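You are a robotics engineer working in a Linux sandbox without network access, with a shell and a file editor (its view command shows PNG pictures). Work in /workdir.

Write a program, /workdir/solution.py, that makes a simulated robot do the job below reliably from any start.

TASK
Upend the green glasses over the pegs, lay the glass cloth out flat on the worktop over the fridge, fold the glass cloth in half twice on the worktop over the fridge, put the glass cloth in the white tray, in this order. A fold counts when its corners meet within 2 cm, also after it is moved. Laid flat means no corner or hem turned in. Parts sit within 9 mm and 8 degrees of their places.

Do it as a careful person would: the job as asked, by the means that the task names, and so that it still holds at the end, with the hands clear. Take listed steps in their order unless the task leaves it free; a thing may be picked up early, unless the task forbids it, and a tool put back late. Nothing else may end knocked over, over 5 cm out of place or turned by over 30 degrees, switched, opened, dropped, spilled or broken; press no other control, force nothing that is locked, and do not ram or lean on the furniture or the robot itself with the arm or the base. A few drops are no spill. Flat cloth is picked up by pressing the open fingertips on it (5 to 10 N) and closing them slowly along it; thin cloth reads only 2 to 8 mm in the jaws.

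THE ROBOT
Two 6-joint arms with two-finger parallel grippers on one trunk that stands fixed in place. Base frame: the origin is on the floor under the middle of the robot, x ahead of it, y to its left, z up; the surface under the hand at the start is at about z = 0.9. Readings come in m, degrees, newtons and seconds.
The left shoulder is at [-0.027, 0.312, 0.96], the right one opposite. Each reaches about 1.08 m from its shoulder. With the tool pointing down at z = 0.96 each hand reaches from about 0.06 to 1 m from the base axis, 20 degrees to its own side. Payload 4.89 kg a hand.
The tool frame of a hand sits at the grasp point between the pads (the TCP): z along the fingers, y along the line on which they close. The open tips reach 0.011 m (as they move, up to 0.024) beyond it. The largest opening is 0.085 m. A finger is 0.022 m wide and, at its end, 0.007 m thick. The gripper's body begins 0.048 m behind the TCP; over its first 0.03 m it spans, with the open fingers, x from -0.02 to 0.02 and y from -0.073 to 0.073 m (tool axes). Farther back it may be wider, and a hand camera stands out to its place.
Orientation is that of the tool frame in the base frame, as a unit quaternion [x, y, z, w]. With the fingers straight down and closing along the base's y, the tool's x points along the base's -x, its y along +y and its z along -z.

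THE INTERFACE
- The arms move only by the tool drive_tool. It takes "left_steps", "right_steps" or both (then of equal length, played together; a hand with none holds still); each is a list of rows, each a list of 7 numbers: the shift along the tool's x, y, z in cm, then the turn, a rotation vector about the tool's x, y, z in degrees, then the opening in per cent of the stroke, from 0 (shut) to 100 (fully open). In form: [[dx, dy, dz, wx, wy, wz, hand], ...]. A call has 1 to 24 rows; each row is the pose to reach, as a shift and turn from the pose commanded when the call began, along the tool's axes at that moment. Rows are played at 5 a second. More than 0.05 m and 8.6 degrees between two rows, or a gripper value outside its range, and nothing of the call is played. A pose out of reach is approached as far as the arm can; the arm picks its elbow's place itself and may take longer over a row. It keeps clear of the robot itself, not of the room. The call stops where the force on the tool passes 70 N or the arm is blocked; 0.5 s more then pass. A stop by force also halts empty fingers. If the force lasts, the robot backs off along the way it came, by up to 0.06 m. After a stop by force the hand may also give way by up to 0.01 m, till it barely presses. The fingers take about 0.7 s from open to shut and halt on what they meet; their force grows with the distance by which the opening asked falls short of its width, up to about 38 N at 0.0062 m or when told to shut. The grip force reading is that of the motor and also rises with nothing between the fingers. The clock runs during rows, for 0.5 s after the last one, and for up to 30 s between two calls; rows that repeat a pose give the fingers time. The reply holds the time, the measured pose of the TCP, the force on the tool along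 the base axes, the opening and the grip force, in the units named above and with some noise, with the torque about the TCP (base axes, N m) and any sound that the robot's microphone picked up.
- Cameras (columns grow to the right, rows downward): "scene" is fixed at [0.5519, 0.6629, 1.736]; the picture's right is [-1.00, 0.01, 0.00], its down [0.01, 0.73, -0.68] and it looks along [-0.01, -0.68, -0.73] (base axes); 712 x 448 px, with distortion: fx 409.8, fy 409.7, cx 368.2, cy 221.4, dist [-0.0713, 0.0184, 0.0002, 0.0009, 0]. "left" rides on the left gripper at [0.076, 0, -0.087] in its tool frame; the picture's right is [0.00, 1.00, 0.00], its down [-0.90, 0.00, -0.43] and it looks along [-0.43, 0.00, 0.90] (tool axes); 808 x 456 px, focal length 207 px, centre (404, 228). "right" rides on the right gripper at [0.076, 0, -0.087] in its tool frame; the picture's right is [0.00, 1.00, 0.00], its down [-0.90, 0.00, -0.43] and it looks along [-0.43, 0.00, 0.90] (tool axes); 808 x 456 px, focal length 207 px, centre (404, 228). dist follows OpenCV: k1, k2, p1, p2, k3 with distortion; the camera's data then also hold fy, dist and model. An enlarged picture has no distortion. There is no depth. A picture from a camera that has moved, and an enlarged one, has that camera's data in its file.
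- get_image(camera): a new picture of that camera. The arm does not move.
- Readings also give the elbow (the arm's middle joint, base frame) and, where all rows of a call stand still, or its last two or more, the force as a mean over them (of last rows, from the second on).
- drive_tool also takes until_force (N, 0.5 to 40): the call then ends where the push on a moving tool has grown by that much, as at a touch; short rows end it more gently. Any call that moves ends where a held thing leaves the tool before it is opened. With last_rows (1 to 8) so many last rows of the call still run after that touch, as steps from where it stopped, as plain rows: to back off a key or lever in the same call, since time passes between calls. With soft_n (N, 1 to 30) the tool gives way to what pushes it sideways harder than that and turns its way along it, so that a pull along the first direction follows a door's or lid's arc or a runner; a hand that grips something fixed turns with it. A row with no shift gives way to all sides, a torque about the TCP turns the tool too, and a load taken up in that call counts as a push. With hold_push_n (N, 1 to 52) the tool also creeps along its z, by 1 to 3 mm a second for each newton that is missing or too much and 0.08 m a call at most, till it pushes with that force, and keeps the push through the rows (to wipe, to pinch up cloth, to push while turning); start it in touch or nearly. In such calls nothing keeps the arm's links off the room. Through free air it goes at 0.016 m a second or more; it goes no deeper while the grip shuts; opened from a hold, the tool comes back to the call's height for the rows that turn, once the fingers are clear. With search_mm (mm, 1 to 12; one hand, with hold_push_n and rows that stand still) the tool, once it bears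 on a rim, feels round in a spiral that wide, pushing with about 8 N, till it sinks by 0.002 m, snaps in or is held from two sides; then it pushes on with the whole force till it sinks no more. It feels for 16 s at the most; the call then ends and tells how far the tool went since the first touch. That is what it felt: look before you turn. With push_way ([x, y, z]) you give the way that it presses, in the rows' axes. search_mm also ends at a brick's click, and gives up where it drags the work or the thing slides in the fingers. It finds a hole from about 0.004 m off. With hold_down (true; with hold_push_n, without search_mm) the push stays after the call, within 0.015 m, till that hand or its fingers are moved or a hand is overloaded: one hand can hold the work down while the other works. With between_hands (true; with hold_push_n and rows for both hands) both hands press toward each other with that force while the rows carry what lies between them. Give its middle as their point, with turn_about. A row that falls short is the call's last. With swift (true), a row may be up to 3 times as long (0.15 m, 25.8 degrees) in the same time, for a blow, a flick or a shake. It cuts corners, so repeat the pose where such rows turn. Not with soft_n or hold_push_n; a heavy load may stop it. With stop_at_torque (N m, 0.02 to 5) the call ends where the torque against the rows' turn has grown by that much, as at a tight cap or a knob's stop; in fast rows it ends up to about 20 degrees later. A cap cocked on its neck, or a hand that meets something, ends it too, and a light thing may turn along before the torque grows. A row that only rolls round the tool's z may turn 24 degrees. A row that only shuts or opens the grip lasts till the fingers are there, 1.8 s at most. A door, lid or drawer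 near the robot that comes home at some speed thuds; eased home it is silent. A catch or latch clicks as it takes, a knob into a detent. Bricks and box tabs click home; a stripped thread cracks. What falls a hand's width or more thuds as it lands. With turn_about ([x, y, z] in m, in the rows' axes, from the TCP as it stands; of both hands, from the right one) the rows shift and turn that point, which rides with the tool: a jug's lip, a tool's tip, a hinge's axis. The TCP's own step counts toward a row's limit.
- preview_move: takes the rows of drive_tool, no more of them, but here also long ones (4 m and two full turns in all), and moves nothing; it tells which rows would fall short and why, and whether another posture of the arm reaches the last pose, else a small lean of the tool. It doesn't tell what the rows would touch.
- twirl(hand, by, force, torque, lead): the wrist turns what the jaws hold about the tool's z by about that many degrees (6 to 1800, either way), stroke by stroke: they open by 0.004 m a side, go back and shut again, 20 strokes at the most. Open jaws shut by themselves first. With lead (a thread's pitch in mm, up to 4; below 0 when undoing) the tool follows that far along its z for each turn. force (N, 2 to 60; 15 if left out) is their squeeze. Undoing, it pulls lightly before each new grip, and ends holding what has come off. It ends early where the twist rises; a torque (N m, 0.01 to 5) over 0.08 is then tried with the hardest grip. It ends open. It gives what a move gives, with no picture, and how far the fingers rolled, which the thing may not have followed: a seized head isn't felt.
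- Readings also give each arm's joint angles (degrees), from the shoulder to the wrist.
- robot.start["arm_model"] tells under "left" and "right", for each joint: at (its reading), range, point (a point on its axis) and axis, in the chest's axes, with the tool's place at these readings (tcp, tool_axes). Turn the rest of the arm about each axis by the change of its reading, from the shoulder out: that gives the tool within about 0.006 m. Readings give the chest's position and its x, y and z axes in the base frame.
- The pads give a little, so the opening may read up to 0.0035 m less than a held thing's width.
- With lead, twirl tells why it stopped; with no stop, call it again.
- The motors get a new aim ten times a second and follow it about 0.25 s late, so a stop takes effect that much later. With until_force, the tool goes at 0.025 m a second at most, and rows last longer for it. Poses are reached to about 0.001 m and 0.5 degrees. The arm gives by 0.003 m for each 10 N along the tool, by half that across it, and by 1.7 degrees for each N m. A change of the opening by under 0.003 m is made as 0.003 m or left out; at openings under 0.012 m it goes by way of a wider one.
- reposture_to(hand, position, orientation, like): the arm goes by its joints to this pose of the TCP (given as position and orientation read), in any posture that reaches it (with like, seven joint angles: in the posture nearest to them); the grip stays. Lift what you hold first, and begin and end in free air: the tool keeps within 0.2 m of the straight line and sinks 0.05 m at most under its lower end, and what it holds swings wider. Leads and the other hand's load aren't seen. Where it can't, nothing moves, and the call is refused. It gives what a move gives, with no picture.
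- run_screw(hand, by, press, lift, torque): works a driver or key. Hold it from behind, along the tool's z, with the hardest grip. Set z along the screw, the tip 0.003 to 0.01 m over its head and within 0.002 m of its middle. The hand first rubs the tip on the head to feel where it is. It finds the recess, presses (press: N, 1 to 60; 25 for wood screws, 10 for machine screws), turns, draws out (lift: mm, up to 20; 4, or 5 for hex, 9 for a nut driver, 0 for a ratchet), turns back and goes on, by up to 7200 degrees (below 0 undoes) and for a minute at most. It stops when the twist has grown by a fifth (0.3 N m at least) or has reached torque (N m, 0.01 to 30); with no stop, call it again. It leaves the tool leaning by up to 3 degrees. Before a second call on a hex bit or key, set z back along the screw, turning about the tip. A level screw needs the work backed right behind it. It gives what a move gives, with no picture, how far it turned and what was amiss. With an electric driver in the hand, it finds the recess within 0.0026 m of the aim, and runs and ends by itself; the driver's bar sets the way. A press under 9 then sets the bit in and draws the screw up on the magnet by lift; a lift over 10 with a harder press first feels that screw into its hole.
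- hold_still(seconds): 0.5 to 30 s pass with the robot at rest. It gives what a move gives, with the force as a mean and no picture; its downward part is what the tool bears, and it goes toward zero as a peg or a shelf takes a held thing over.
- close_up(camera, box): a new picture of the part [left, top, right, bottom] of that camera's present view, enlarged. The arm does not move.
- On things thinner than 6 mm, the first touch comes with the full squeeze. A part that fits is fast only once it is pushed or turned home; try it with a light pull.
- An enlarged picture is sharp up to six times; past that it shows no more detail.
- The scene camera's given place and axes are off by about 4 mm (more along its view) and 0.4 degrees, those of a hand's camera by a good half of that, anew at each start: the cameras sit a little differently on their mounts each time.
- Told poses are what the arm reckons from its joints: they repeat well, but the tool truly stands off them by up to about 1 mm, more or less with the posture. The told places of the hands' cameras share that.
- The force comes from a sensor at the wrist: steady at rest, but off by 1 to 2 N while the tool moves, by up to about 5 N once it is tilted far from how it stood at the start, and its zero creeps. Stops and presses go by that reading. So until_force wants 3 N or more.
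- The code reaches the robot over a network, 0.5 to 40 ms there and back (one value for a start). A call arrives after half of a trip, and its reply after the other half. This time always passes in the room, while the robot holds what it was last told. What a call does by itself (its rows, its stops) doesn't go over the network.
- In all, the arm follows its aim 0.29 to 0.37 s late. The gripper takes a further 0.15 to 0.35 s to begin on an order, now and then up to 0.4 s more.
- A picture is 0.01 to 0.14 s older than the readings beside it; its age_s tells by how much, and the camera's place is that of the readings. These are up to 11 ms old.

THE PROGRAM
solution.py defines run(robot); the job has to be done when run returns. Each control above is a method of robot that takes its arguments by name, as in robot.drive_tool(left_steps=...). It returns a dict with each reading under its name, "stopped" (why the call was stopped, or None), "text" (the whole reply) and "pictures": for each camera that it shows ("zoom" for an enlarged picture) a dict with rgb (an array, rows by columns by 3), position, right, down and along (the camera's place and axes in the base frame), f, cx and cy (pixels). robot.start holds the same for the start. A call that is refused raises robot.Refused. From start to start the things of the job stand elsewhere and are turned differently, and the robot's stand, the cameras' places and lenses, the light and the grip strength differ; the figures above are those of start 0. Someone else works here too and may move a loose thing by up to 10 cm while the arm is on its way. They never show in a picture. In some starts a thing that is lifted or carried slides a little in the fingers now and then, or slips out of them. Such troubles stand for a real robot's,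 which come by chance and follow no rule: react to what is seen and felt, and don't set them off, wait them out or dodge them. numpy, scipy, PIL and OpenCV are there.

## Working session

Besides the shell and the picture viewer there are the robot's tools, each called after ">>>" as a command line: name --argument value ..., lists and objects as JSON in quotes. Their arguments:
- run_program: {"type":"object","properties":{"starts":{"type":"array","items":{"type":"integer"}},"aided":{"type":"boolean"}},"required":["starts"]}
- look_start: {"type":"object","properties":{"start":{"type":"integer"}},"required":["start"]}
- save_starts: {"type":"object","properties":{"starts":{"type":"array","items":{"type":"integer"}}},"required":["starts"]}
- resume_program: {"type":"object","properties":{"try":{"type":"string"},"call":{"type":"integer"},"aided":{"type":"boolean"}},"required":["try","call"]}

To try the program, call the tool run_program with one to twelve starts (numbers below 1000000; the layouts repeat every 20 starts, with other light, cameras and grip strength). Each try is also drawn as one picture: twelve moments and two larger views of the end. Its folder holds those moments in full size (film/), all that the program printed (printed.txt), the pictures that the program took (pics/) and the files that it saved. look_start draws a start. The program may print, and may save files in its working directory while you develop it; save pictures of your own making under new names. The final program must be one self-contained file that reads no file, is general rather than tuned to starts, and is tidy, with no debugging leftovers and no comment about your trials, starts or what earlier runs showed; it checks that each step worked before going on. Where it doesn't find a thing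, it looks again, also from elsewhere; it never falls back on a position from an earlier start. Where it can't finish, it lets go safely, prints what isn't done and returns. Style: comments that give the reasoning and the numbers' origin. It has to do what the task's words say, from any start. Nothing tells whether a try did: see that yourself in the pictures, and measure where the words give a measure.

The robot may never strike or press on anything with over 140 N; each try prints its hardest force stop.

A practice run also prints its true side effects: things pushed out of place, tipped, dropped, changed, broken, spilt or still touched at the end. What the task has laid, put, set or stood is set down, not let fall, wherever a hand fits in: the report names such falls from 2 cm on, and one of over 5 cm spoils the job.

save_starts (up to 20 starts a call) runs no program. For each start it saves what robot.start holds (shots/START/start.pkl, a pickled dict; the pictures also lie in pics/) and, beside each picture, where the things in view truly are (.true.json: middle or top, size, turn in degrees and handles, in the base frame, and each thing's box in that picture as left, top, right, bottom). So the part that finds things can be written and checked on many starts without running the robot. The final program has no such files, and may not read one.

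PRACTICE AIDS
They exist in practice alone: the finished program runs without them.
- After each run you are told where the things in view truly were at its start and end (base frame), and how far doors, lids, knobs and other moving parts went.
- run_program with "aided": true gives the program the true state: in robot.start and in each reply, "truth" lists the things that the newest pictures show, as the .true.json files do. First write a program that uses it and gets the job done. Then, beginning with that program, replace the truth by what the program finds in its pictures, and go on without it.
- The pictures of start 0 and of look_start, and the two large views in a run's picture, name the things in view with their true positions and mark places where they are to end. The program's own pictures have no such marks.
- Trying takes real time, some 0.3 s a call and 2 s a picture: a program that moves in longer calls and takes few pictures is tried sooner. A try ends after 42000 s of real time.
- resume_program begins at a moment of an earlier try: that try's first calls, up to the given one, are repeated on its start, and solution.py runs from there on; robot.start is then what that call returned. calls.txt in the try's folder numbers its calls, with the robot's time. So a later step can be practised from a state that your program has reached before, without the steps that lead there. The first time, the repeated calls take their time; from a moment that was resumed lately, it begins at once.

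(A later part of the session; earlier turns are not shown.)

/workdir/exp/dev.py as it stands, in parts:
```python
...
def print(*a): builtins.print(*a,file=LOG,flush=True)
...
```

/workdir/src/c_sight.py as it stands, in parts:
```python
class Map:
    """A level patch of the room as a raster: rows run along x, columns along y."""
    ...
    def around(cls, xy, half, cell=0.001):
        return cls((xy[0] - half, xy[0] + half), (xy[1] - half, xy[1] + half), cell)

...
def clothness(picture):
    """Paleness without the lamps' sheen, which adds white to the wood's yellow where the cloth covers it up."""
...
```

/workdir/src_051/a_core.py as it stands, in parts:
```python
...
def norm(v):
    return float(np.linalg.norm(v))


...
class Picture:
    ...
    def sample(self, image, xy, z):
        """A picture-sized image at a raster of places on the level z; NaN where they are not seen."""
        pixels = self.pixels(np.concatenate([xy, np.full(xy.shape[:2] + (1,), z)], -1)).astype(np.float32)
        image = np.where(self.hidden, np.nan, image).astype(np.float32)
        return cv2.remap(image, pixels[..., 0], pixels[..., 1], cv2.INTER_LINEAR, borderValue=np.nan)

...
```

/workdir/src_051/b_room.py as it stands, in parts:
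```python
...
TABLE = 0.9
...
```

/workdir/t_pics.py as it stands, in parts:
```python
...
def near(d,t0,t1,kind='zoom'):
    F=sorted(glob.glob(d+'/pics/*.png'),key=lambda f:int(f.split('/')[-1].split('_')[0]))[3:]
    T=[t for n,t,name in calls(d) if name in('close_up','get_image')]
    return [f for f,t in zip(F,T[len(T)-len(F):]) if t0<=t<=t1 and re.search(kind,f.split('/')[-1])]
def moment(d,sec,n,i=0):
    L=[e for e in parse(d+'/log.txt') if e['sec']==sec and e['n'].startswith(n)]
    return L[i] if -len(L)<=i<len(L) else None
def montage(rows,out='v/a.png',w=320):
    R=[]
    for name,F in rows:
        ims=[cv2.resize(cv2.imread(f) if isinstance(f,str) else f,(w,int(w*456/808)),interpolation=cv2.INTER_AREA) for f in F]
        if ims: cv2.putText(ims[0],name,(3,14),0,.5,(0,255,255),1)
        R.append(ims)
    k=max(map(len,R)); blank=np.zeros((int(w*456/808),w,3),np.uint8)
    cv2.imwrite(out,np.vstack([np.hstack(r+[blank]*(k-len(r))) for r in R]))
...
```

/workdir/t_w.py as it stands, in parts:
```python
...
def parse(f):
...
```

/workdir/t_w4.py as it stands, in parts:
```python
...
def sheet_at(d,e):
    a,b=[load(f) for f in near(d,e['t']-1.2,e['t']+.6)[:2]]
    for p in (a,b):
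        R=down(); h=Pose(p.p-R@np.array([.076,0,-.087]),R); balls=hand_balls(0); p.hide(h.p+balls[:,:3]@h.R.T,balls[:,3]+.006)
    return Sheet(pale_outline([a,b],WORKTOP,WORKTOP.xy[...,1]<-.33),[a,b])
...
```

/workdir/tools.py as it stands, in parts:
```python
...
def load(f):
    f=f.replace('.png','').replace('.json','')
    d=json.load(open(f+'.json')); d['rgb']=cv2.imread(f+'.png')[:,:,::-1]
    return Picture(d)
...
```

```bash
cd /workdir && cp -r src src_053; python3 t_w.py 051 flat 'pinched|option|mishap|tip' | cut -c1-135 | head -120
```

```text
== _start60
      option False (0, 180) 41 0.096
      tip (637,-127) (636,-130)
      tip (436,-293) (436,-297)
  343 pinched (594,-118,2) 2.2 (440,-256,2) 0.0 | 0.46 (438,-267,1) (612,-122,2) (638,-25,3) (367,-161,1)
      tip (436,-297) (435,-298)
  356 pinched (594,-118,2) 2.2 (438,-257,1) 0.0 | 0.46 (437,-270,1) (612,-122,2) (638,-25,3) (368,-161,1)
      tip (435,-298) (431,-303)
  367 pinched (594,-118,2) 2.2 (434,-262,1) 1.1 | 0.46 (432,-274,0) (612,-122,2) (638,-25,3) (368,-161,1)
      mishap the fingers do not catch the cloth
      option False (0, 0) 58 0.094
      tip (624,-1) (636,-24)
      tip (428,-302) (427,-305)
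      mishap a corner of the cloth is not where it was
      option False (0, 0) 58 0.094
      tip (624,0) (636,-24)
      tip (428,-301) (427,-305)
      mishap a corner of the cloth is not where it was
      option False (180, 0) 44 0.066
      tip (626,-120) (626,-122)
      tip (428,-302) (427,-305)
  426 pinched (602,-114,3) 3.0 (431,-279,1) 2.2 | 0.45 (431,-279,23) (626,-121,1) (646,-18,3) (368,-161,1)
== _start61
      option False (0, 180) 40 0.096
      tip (639,-137) (635,-136)
      tip (431,-303) (428,-299)
  347 pinched (595,-124,1) 2.8 (434,-257,1) 1.9 | 0.45 (439,-274,1) (616,-130,3) (639,-41,3) (369,-163,1)
== _start62
      option False (0, 180) 43 0.096
      tip (636,-133) (641,-130)
      tip (433,-309) (436,-306)
  346 pinched (601,-120,1) 2.7 (440,-265,2) 0.0 | 0.48 (439,-275,1) (618,-125,1) (636,-24,2) (360,-167,1)
      tip (436,-306) (432,-309)
  357 pinched (601,-120,1) 2.7 (436,-268,2) 2.1 | 0.49 (436,-283,1) (618,-125,1) (636,-24,1) (360,-167,1)
== _start63
      option False (0, 180) 41 0.096
      tip (636,-144) (636,-137)
      tip (431,-310) (431,-309)
  357 pinched (599,-126,1) 2.5 (436,-268,1) 0.0 | 0.48 (436,-278,1) (615,-132,1) (635,-11,5) (365,-169,1)
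      tip (431,-309) (427,-313)
  371 pinched (599,-126,1) 2.5 (430,-272,1) 2.0 | 0.49 (434,-283,1) (615,-132,1) (635,-11,4) (365,-170,1)
== _start64
      option False (0, 180) 53 0.096
      tip (689,32) (693,31)
      tip (474,-247) (476,-245)
  364 pinched (649,22,4) 2.0 (475,-203,1) 1.7 | 0.5 (480,-218,0) (697,36,2) (663,61,1) (376,-118,1)
== _start65
      option False (0, 180) 36 0.051
      tip (635,-142) (637,-140)
      tip (410,-295) (408,-293)
  339 pinched (599,-127,1) 2.7 (417,-252,1) 1.9 | 0.46 (420,-265,1) (611,-137,1) (644,-44,2) (363,-146,1)
== _start66
      option False (0, 180) 42 0.096
      tip (636,-128) (631,-128)
      tip (437,-298) (436,-301)
  349 pinched (595,-115,1) 2.4 (439,-260,1) 1.3 | 0.46 (436,-272,1) (611,-122,1) (638,-17,3) (373,-166,1)
      tip (436,-301) (433,-302)
  362 pinched (595,-115,1) 2.4 (436,-260,2) 2.0 | 0.46 (434,-274,1) (611,-122,1) (638,-17,3) (373,-166,1)
== _start67
      option False (0, 180) 44 0.074
      tip (643,-134) (641,-133)
      tip (452,-308) (448,-306)
  340 pinched (604,-119,1) 2.4 (450,-264,1) 2.0 | 0.47 (454,-277,0) (618,-125,1) (639,-26,3) (362,-166,1)
== _start68
      option False (0, 180) 38 0.095
      tip (632,-152) (630,-150)
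      tip (424,-305) (422,-302)
  360 pinched (595,-130,1) 3.2 (429,-260,1) 2.1 | 0.46 (432,-270,0) (613,-141,2) (643,-46,2) (368,-159,1)
== _start69
      option False (0, 180) 40 0.096
      tip (634,-148) (633,-144)
      tip (430,-311) (434,-311)
  437 pinched (597,-128,2) 2.9 (437,-269,1) 1.6 | 0.45 (434,-282,1) (616,-139,3) (639,-45,2) (366,-173,1)
      mishap the cloth is not in the fingers
      option True (0, 0) 109 0.096
      tip (441,120) (443,117)
      tip (507,-174) (444,-129)
      mishap a corner of the cloth is not where it was
      option True (0, 0) 109 0.096
      tip (442,119) (444,117)
      tip (507,-174) (444,-129)
      mishap a corner of the cloth is not where it was
      option True (0, 0) 69 0.065
      tip (442,119) (440,121)
      tip (357,-90) (362,-86)
  519 pinched (450,96,1) 2.3 (387,-77,1) 3.6 | 0.29 (391,-48,36) (399,-72,18) (452,90,19) (507,-176,1)
      option False (0, 0) 27 0.082
      tip (634,150) (635,157)
      tip (326,-17) (335,-22)
  558 pinched (612,147,1) 3.6 (353,-5,0) 4.7 | 0.37 (615,91,1) (356,-2,13) (313,162,2) (619,150,28)
      option True (0, 0) 52 0.062
      tip (583,138) (583,147)
      tip (331,-176) (339,-169)
      mishap stopped in row 8 (right hand): the held thing left the tool; the commanded pose is now the measured one
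      option True (0, 0) 52 0.06
      tip (581,139) (579,146)
      tip (329,-174) (340,-168)
  623 pinched (554,138,2) 3.9 (349,-143,3) 7.3 | 0.46 (561,142,36) (346,-147,25) (425,-98,1) (341,288,1)
      option True (0, 0) 110 0.096
      tip (338,267) (342,257)
      tip (491,-148) (487,-144)
  676 pinched (351,233,0) 3.9 (475,-123,1) 3.6 | 0.57 (349,252,36) (349,-121,7) (493,-154,9) (588,184,1)
== _start70
      option False (0, 180) 53 0.093
      tip (682,50) (687,51)
      tip (428,-287) (431,-295)
  354 pinched (651,28,1) 2.4 (444,-256,1) 1.2 | 0.58 (440,-264,0) (668,33,1) (638,88,1) (386,-142,1)
      tip (431,-295) (437,-293)
  372 pinched (651,28,1) 2.4 (450,-252,1) 6.0 | 0.57 (448,-266,1) (668,32,1) (637,88,1) (386,-142,1)
== _start71
      option False (0, 180) 38 0.093
      tip (632,-142) (636,-140)
      tip (422,-298) (427,-298)
  396 pinched (598,-124,1) 2.4 (434,-258,1) 1.6 | 0.44 (432,-269,1) (614,-136,2) (643,-48,2) (367,-160,1)
```

```bash
cd /workdir && grep -H "glass:" runs/0{36,37,39,42,50,51}_*/printed.txt | cut -c1-120; echo; grep -c "left the tool" runs/0{39,42,50,51}_*/log.txt | grep -v ":0"; grep -v "^ *S \|survey\|hover\|hub\|over peg" runs/051_start69/log.txt | sed -n '1,/== flat/p' | cut -c1-110 | head -50; sed -n '/== flat/,$p' runs/051_start69/log.txt | cut -c1-170 | head -30
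```

```text
runs/039_start10/printed.txt:glass: the right hand holds no glass
runs/039_start4/printed.txt:glass: the right hand holds no glass
runs/039_start5/printed.txt:glass: the right hand holds no glass
runs/042_start37/printed.txt:glass: the right hand holds no glass
runs/042_start38/printed.txt:glass: the right hand holds no glass
runs/050_start47/printed.txt:glass: the right hand holds no glass
runs/050_start51/printed.txt:glass: the right hand holds no glass
runs/050_start51/printed.txt:glass: the right hand holds no glass
runs/050_start52/printed.txt:glass: the right hand holds no glass
runs/051_start69/printed.txt:glass: the right hand holds no glass
runs/051_start69/printed.txt:glass: the right hand holds no glass
runs/051_start69/printed.txt:glass: the right hand holds no glass
runs/051_start71/printed.txt:glass: the right hand holds no glass
runs/051_start71/printed.txt:glass: the right hand holds no glass

runs/051_start69/log.txt:1
   seen (873,-307) -105.0 (698,-532) (742,-252) (568,-104) (715,-361) (718,-438) []
glass (718,-438) 0.033 -80.0 15.0 peg 0 [ 0.066  0.    25.   ]
38 rolled w 46 74 (-1,-1,-0) tilt 142
   seat 1 [-0.5 -0.4  2.1] True
   seen (873,-307) -105.0 (698,-532) (741,-252) (568,-104) (715,-361) [0]
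glass (715,-361) 0.035 20.0 0.0 peg 1 [ 0.033 70.    35.   ]
97 rolled w 47 74 (-0,-1,1) tilt 143
   seat 1 [0.5 1.1 0.6] True
   seen (873,-307) -105.0 (698,-533) (568,-104) (741,-253) [0, 1]
glass (698,-533) 0.032 -70.0 35.0 peg 3 [ 0.05  0.   15.  ]
glass: the right hand holds no glass
   seen (873,-307) -105.0 (698,-537) (741,-252) (568,-104) [0, 1]
glass (698,-537) 0.034 -80.0 35.0 peg 3 [ 0.05  0.   15.  ]
192 rolled w 46 75 (-1,-1,2) tilt 142
   seat 2 [ 0.2 -0.6  0.7] True
   seen (873,-307) -105.0 (568,-104) (742,-253) [0, 1, 3]
glass (742,-253) 0.084 0.0 0.0 peg 2 [ 0.021 70.    25.   ]
glass: the right hand holds no glass
   seen (873,-307) -105.0 (743,-255) (568,-104) [0, 1, 3]
glass (568,-104) 0.126 0.0 0.0 peg 2 [ 0.021 70.    25.   ]
glass: the right hand holds no glass
   seen (873,-307) -105.0 (743,-255) (567,-111) [0, 1, 3]
glass (567,-111) 0.126 0.0 0.0 peg 2 [ 0.021 70.    25.   ]
309 rolled w 46 74 (1,-1,1) tilt 142
   seat 1 [0.2 1.1 0.6] True
   seen (873,-307) -105.0 (743,-255) [0, 1, 3, 2]
glass (743,-255) 0.078 0.0 0.0 peg 4 [  0.015 -90.     25.   ]
370 rolled w 46 74 (-1,-0,-0) tilt 142
   seat 3 [-0.7 -0.5  0.6] True
   seen (873,-307) -105.0 [0, 1, 3, 2, 4]
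filled 5 0
== flat
== flat
   S 0.253 (133,221,159,229) (368,-347)38L33 (589,-358)135S89
411 survey L(568,210,335)w0.0 R(562,-228,326)w0.0 T 0.28 (364,-347,1) (594,-361,3) (588,-199,1) (357,-215,1) 
   dent 5 -19
   S 0.436 (174,262,201,272) (430,-311)87L98 (634,-148)156S88
424 survey L(569,210,334)w0.0 R(561,-231,325)w0.0 T 0.46 (433,-311,1) (638,-146,3) (637,-48,2) (365,-172,1) 
   dent 38 -55
   option False (0, 180) 40 0.096
   tip (634,-148) (633,-144)
   tip (430,-311) (434,-311)
437 pinched L(597,-128,2)w2.9 R(437,-269,1)w1.6 T 0.45 (434,-282,1) (616,-139,3) (639,-45,2) (366,-173,1) 
   span 0.355 [ 0.2 -1.8 -0.1] [-0.2  2.2  0. ]
450 hang L(499,240,360)w2.9 R(500,-120,361)w1.6 T 0.16 (475,-140,334) (507,246,340) (478,323,127) (485,-107,83) 
   mishap the cloth is not in the fingers
   S 0.334 (229,276,168,163) (373,-175)10L91 (508,11)-82S106
463 survey L(570,210,336)w0.0 R(560,-231,326)w0.5 T 0.35 (534,-261,312) (436,-167,2) (511,17,1) (492,-255,52) 
   dent 8 -28
   S 0.346 (224,233,97,268) (356,-91)22L87 (507,-174)54L40 (441,120)-72S99
477 survey L(570,210,336)w0.0 R(559,-231,325)w0.0 T 0.37 (395,-45,21) (412,-74,2) (443,123,1) (508,-173,1) 
   dent 3 -42
   option True (0, 0) 109 0.096
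   tip (441,120) (443,117)
   tip (507,-174) (444,-129)
   mishap a corner of the cloth is not where it was
   S 0.346 (225,230,99,268) (356,-91)21L76 (507,-174)55L39 (442,119)-72S99
490 survey L(570,210,336)w0.0 R(559,-230,325)w0.0 T 0.37 (395,-45,21) (412,-74,2) (443,123,1) (508,-173,1) 
   dent 3 -42
   option True (0, 0) 109 0.096
   tip (442,119) (444,117)
   tip (507,-174) (444,-129)
```

View /workdir/runs/051_start69/film.png

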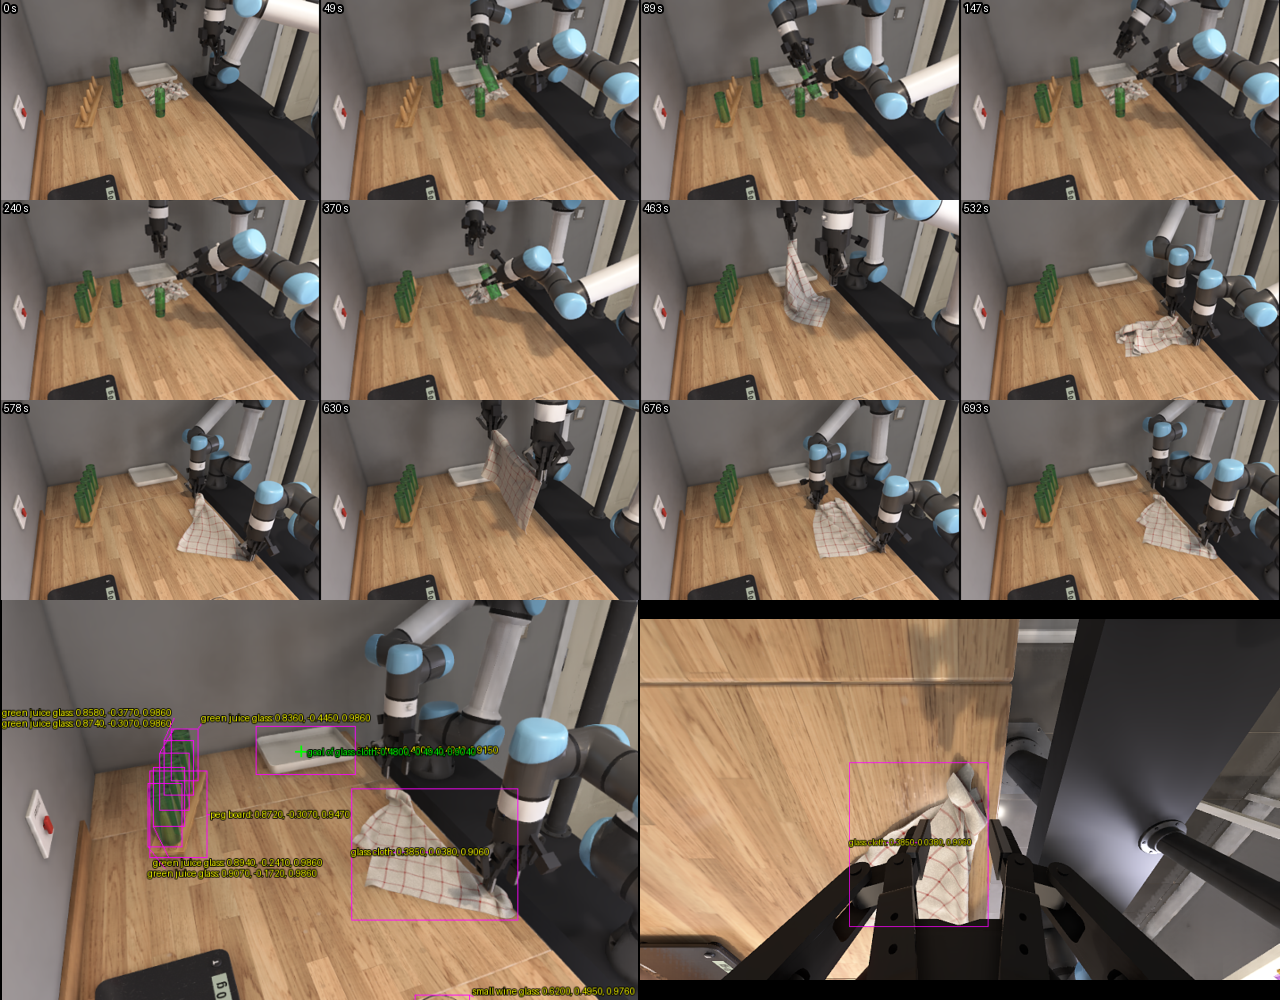

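```bash
cd /workdir && cat runs/05[01]_*/log.txt | grep " survey L" | grep -o "w[0-9.]*" | sort | uniq -c; cat > t_j4.py <<'E'
from t_pics import *
from tools import *
d='runs/051_start69'; F=near(d,478,488,'right|left'); print([f[-14:] for f in F])
P=[load(f) for f in F if 'right' in f.split('/')[-1]]
ims=[]
for p in P[:2]:
    ims+= [p.rgb[:,:,::-1], cv2.cvtColor(np.clip(clothness(p)*200,0,255).astype(np.uint8),cv2.COLOR_GRAY2BGR)]
d='runs/051_start60'; F=near(d,376,386,'right|left')
for p in [load(f) for f in F if 'left' in f.split('/')[-1]][:2]: ims+=[p.rgb[:,:,::-1]]
montage([('69',ims[:2]),('69',ims[2:4]),('60',ims[4:])],w=560)
E
python3 t_j4.py
```

```text
    345 w0.0
      1 w0.5
['s/300_left.png', '/301_right.png', 's/303_left.png', '/304_right.png']
```

View /workdir/v/a.png

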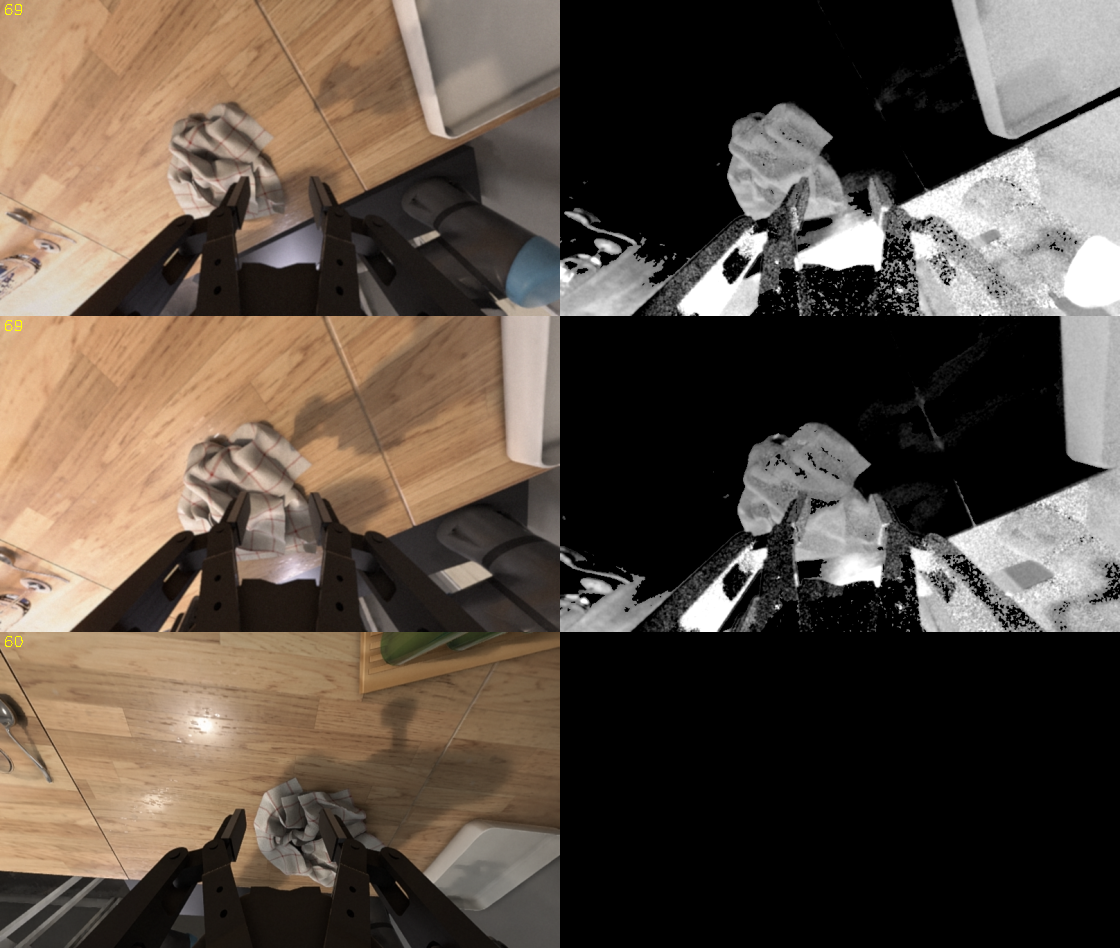

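```bash
cd /workdir && cat > t_j5.py <<'E'
from t_pics import *
from tools import *
import tools
def mask(p,area,th):
    v=p.sample(clothness(p),area.xy,TABLE+.002); return v
out=[]
for d in sorted(glob.glob('runs/051_*'))+sorted(glob.glob('runs/050_*')):
    vals=[]
    for e in parse(d+'/log.txt'):
        if e['n']=='pinched' or (e['n']=='survey' and e['sec']=='flat'):
            F=near(d,e['t']-11,e['t']-2,'right|left')[:4] if e['n']=='pinched' else near(d,e['t']-1.2,e['t']+.6)[:2]
            for f in F:
                p=load(f); C=e['C'][:,:2]/1000; m=C.mean(0)
                v=p.sample(clothness(p),Map.around(m,.3,.003).xy,TABLE); A=Map.around(m,.3,.003).xy
                ok=(A[...,0]>.32)&(A[...,0]<.8)&(A[...,1]>-.33)&(A[...,1]<.34)&np.isfinite(v)
                inside=np.linalg.norm(A-m,axis=-1)<.05
                c=v[ok&inside]; h=np.histogram(v[ok],[.15,.25,.35,.45,.55,.65])[0]*9/100
                if len(c)>100: vals.append([np.median(c),*h])
    vals=np.array(vals); print(d[-8:],np.round(np.percentile(vals[:,0],[0,50]),2),np.round(vals[:,1:].mean(0)),np.round(vals[:,1:].max(0)))
E
python3 t_j5.py
```

```text
_start60 [0.79 0.95] [43. 17. 15. 16. 27.] [86. 37. 29. 44. 77.]
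_start61 [0.79 0.92] [30. 15. 12. 13. 29.] [74. 42. 25. 36. 89.]
_start62 [0.8 0.9] [18. 13. 11. 13. 24.] [37. 25. 24. 42. 72.]
_start63 [0.75 0.8 ] [13. 11. 12. 16. 37.] [ 22.  22.  26.  43. 105.]
_start64 [0.86 0.97] [51. 17. 13. 12. 19.] [107.  35.  32.  42.  92.]
_start65 [0.82 0.93] [22. 10.  8.  7. 11.] [57. 26. 23. 24. 71.]
_start66 [0.83 0.95] [56. 22. 15. 14. 22.] [137.  46.  29.  38.  66.]
_start67 [0.73 0.86] [ 9.  8.  8.  9. 16.] [15. 18. 19. 29. 64.]
_start68 [0.87 0.98] [75. 29.  8.  6.  5.] [151.  75.  21.  11.   9.]
_start69 [0.78 1.05] [115.  49.  24.  18.  24.] [203.  91.  76.  97. 185.]
_start70 [0.85 0.95] [28. 15. 12. 11. 18.] [65. 39. 24. 26. 44.]
_start71 [0.74 0.88] [11.  8.  8. 10. 17.] [20. 13. 18. 37. 86.]
_start44 [0.84 0.86] [17. 13. 12. 12. 18.] [23. 20. 23. 25. 41.]
_start45 [0.73 0.93] [ 7.  6.  7. 10. 15.] [21. 20. 15. 30. 67.]
_start46 [0.   0.91] [33. 18. 14. 15. 20.] [146.  81.  35.  36.  51.]
_start47 [0.79 1.04] [58. 27. 14. 14. 20.] [220.  92.  30.  37.  76.]
_start48 [0.   0.97] [50. 21. 17. 19. 25.] [141.  37.  41.  55.  71.]
_start49 [0.58 0.97] [11. 10. 12. 14. 46.] [ 49.  53.  44.  41. 842.]
_start50 [0.74 0.85] [10. 10. 12. 14. 32.] [22. 25. 29. 35. 88.]
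_start51 [0.66 0.96] [11. 10. 12. 14. 25.] [ 31.  22.  31.  52. 123.]
_start52 [0.01 0.53] [26. 11.  8.  8. 15.] [44. 22. 22. 43. 75.]
_start53 [0.79 0.94] [20. 13. 14. 18. 27.] [57. 24. 34. 54. 80.]
_start54 [0.71 0.94] [16. 11. 11. 11. 19.] [ 49.  31.  39.  43. 107.]
_start58 [0.  0.9] [15. 13. 15. 17. 27.] [38. 26. 38. 43. 83.]
```

```bash
cd /workdir && for d in runs/0{39,42,50,51}_*; do sed -n '/== flat/,$p' $d/log.txt | grep -m1 " survey " | sed 's/.* T //'; done | sort | uniq -c | sort -rn | head; python3 t_w.py 051 flat | sed -n '/start64/,/start65/p' | cut -c1-150 | head -12; cat t_dry2.py | head -40
```

```text
     28 0.28 (364,-347,1) (594,-361,3) (588,-199,1) (357,-215,1) 
     20 0.28 (364,-347,1) (594,-360,3) (588,-198,1) (357,-215,1) 
== _start64
      S 0.239 (131,228,143,227) (361,-344)38L32
  314 survey (572,209,334) 0.0 (559,-230,325) 0.0 | 0.28 (364,-347,1) (594,-360,3) (588,-198,1) (357,-215,1)
      dent 7 -17
      S 0.463 (142,325,179,303) (374,-348)62L54 (650,-175)171S91 (629,-78)173L33
  327 survey (571,209,334) 0.0 (560,-230,325) 0.0 | 0.49 (379,-351,1) (655,-177,3) (633,-79,2) (355,-221,1)
      dent 7 -66
      S 0.532 (335,177,430,121) (442,-345)84L108 (673,22)-149S88 (337,-200)-5S51
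  340 survey (572,209,334) 0.0 (560,-231,324) 0.0 | 0.57 (445,-348,1) (678,21,3) (640,24,1) (366,-201,1)
      dent 0 -60
      S 0.465 (280,183,350,180) (349,-116)7S77 (474,-247)91L106 (689,32)-169S83
  353 survey (572,209,334) 0.0 (559,-231,324) 0.0 | 0.5 (477,-248,1) (695,32,3) (651,51,1) (376,-118,1)
# offline: run the cloth motions on a fake robot that follows every row
from t_v import *
st=pickle.load(open('shots/0/start.pkl','rb'))
ns['mm']=lambda p:np.round(np.array(list(p))*1000); ns['dev']=lambda *a,**k:None; ns['dev_sheet']=lambda *a:None
class Rb:
    start=st; Refused=KeyError
    def __init__(s): s.B=None
    def preview_move(s,**k): return {'text':'every row is in reach'}
    def drive_tool(s,**k):
        out={'stopped':None}
        for side in SIDES:
            rows=k.get(side+'_steps')
            if not rows: continue
            assert len(rows)<=24; prev=np.zeros(7); A=s.B.aim[side]; q=s.B.joints(side)[None]
            for r in map(np.array,rows):
                d=norm(r[:3]-prev[:3]); t=np.degrees((Rotation.from_rotvec(np.radians(prev[3:6])).inv()*Rotation.from_rotvec(np.radians(r[3:6]))).magnitude())
                if d>5 or t>8.6: print('   ROW',side,round(d,1),round(t,1))
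                prev=r; P=A@Pose(r[:3]/100,Rotation.from_rotvec(np.radians(r[3:6])).as_matrix()); q,ok=s.B.arms[side].solve(stack([P]),q)
            if not ok[0]: print('   unsound',side,P.p.round(2),np.degrees(q).round())
            J=np.array(s.B.last[side+'_joint angles']); J[s.B.arms[side].used]=np.degrees(q[0])
            out.update({side+'_position':P.p,side+'_orientation':Rotation.from_matrix(P.R).as_quat(),side+'_width':max(.002,r[6]/100*STROKE),side+'_joint angles':J,side+'_contact_force':[0,0,9]})
        return out
if __name__=='__main__':
  for s in (32,35):
    n,a,b=surveys(42,s)[1]; S=sheet(a,b,s%20); R=Rb(); B=R.B=Body(R); W=ClothWork(B,None,[]); W.withdraw(); B.look=lambda *a:None; W.sharpened=lambda c,p,r:c
    W.stretch=lambda *a:None
    print(s,W.spread(W.neighbours(S),PLEAT)); W.withdraw()
```

```bash
cd /workdir && cat > t_j6.py <<'E'
from t_w4 import *
for d in sorted(glob.glob(f'runs/{int(sys.argv[1]):03d}_*')):
    out=[]
    for sec,i in (('fold1',0),('fold1',1),('fold2',0),('tray',0)):
        e=moment(d,sec,'survey',i)
        if not e: continue
        S=sheet_at(d,e); C=e['C']; dd=lambda i,j:np.linalg.norm(C[i]-C[j])
        gap=max(dd(0,3),dd(1,2)) if sec=='fold1' else max(dd(i,j) for i in range(4) for j in range(i))
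        box=sorted(cv2.minAreaRect(S.outline.astype(np.float32))[1])
        out.append(f"g{gap:.0f} {S.area/.1408:.3f} {v(np.array(box)*1000)} {v(np.sort(S.sides)*1000)}")
    print(d[-2:],' | '.join(out))
E
python3 t_j6.py 051
```

```text
60 g36 0.500 (169,447) (138,161,438,441) | g30 0.497 (173,452) (156,158,433,449)
61 g11 0.489 (165,447) (153,155,436,439) | g12 0.483 (165,455) (151,162,436,441) | g201 0.252 (163,237) (151,153,210,233) | g197 0.246 (160,234) (150,152,208,230)
62 g32 0.485 (168,445) (151,164,435,437) | g32 0.482 (171,452) (160,170,424,439) | g30 0.248 (169,222) (153,167,214,215) | g31 0.248 (169,219) (159,165,212,212)
63 g14 0.493 (164,449) (155,156,437,443) | g14 0.485 (164,458) (151,159,436,446) | g16 0.248 (167,225) (151,155,213,221) | g17 0.245 (165,227) (153,157,206,220)
64 g17 0.482 (164,444) (148,151,434,437) | g16 0.474 (173,446) (153,161,430,441)
65 g15 0.500 (168,455) (154,156,444,446) | g14 0.493 (166,457) (152,160,443,445) | g18 0.243 (166,225) (155,157,208,220) | g18 0.243 (166,226) (154,159,203,216)
66 g21 0.494 (163,456) (145,154,441,453) | g20 0.488 (169,468) (153,157,445,449) | g31 0.248 (164,233) (137,157,216,231) | g31 0.248 (167,233) (140,158,215,231)
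67 g8 0.484 (164,450) (148,154,435,443) | g7 0.475 (162,449) (149,152,432,435) | g32 0.258 (167,234) (157,158,210,232) | g31 0.256 (168,233) (154,162,210,230)
68 g16 0.483 (165,444) (148,156,434,437) | g16 0.470 (162,452) (151,153,434,435) | g22 0.236 (162,221) (149,151,210,217) | g23 0.234 (160,221) (152,156,207,213)
69 
70 g25 0.484 (164,450) (145,147,438,445) | g25 0.477 (163,451) (151,157,438,446) | g25 0.243 (164,225) (155,157,215,219) | g26 0.250 (170,223) (161,164,212,217)
71 g17 0.490 (164,451) (153,154,438,441) | g18 0.483 (165,444) (154,158,431,434) | g23 0.251 (167,226) (159,160,216,220) | g25 0.253 (169,225) (158,159,217,217)
```

```bash
cd /workdir && cat > t_j7.py <<'E'
from t_pics import *
for d in sorted(glob.glob(f'runs/{int(sys.argv[1]):03d}_*')):
    out=[]
    for sec,ns in (('fold1',('scooped','drawn')),('fold2',('scooped','drawn','down')),('tray',('scooped','hanging','laid'))):
        out.append(sec+' '+' '.join(f"{e['wl']}/{e['wr']}" for e in [moment(d,sec,n) for n in ns] if e))
    print(d[-2:],' | '.join(out))
E
python3 t_j7.py 051
```

```text
60 fold1 2.2/1.5 2.2/1.5 | fold2  | tray 
61 fold1 1.9/1.9 1.5/1.5 | fold2 2.5/3.7 2.5/3.7 2.5/3.7 | tray 1.5/6.5 1.5/4.0 1.5/4.3
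62 fold1 2.1/2.7 2.1/2.4 | fold2 3.3/2.7 2.4/2.4 2.4/2.4 | tray 6.9/4.5 3.6/3.9 3.6/3.9
63 fold1 2.0/1.5 1.5/1.5 | fold2 3.5/4.7 2.7/2.5 2.7/2.5 | tray 5.5/11.5 4.0/11.2 4.5/4.7
64 fold1 2.0/2.0 1.7/1.7 | fold2  | tray 
65 fold1 1.9/1.6 1.6/1.6 | fold2 3.5/3.2 2.4/2.4 2.4/2.4 | tray 5.1/4.1 4.1/4.1 4.1/4.1
66 fold1 1.5/2.0 1.5/1.5 | fold2 3.2/2.8 2.4/2.4 2.4/2.4 | tray 6.0/4.8 3.6/4.1 3.6/4.3
67 fold1 2.0/2.0 2.0/2.0 | fold2 2.8/10.4 2.4/2.8 2.4/2.8 | tray 2.4/5.2 2.4/4.1 2.4/4.3
68 fold1 1.5/1.5 1.5/1.5 | fold2 4.4/2.9 2.9/2.5 2.9/2.5 | tray 7.6/4.0 4.7/3.6 5.5/3.6
69 fold1  | fold2  | tray 
70 fold1 2.7/1.5 2.7/1.5 | fold2 2.4/2.7 2.4/2.4 2.4/2.4 | tray 6.0/4.8 3.2/4.1 3.2/4.4
71 fold1 1.6/1.6 1.6/1.6 | fold2 2.9/2.9 2.9/2.4 3.2/2.4 | tray 6.7/6.4 4.8/4.8 4.8/5.1
```

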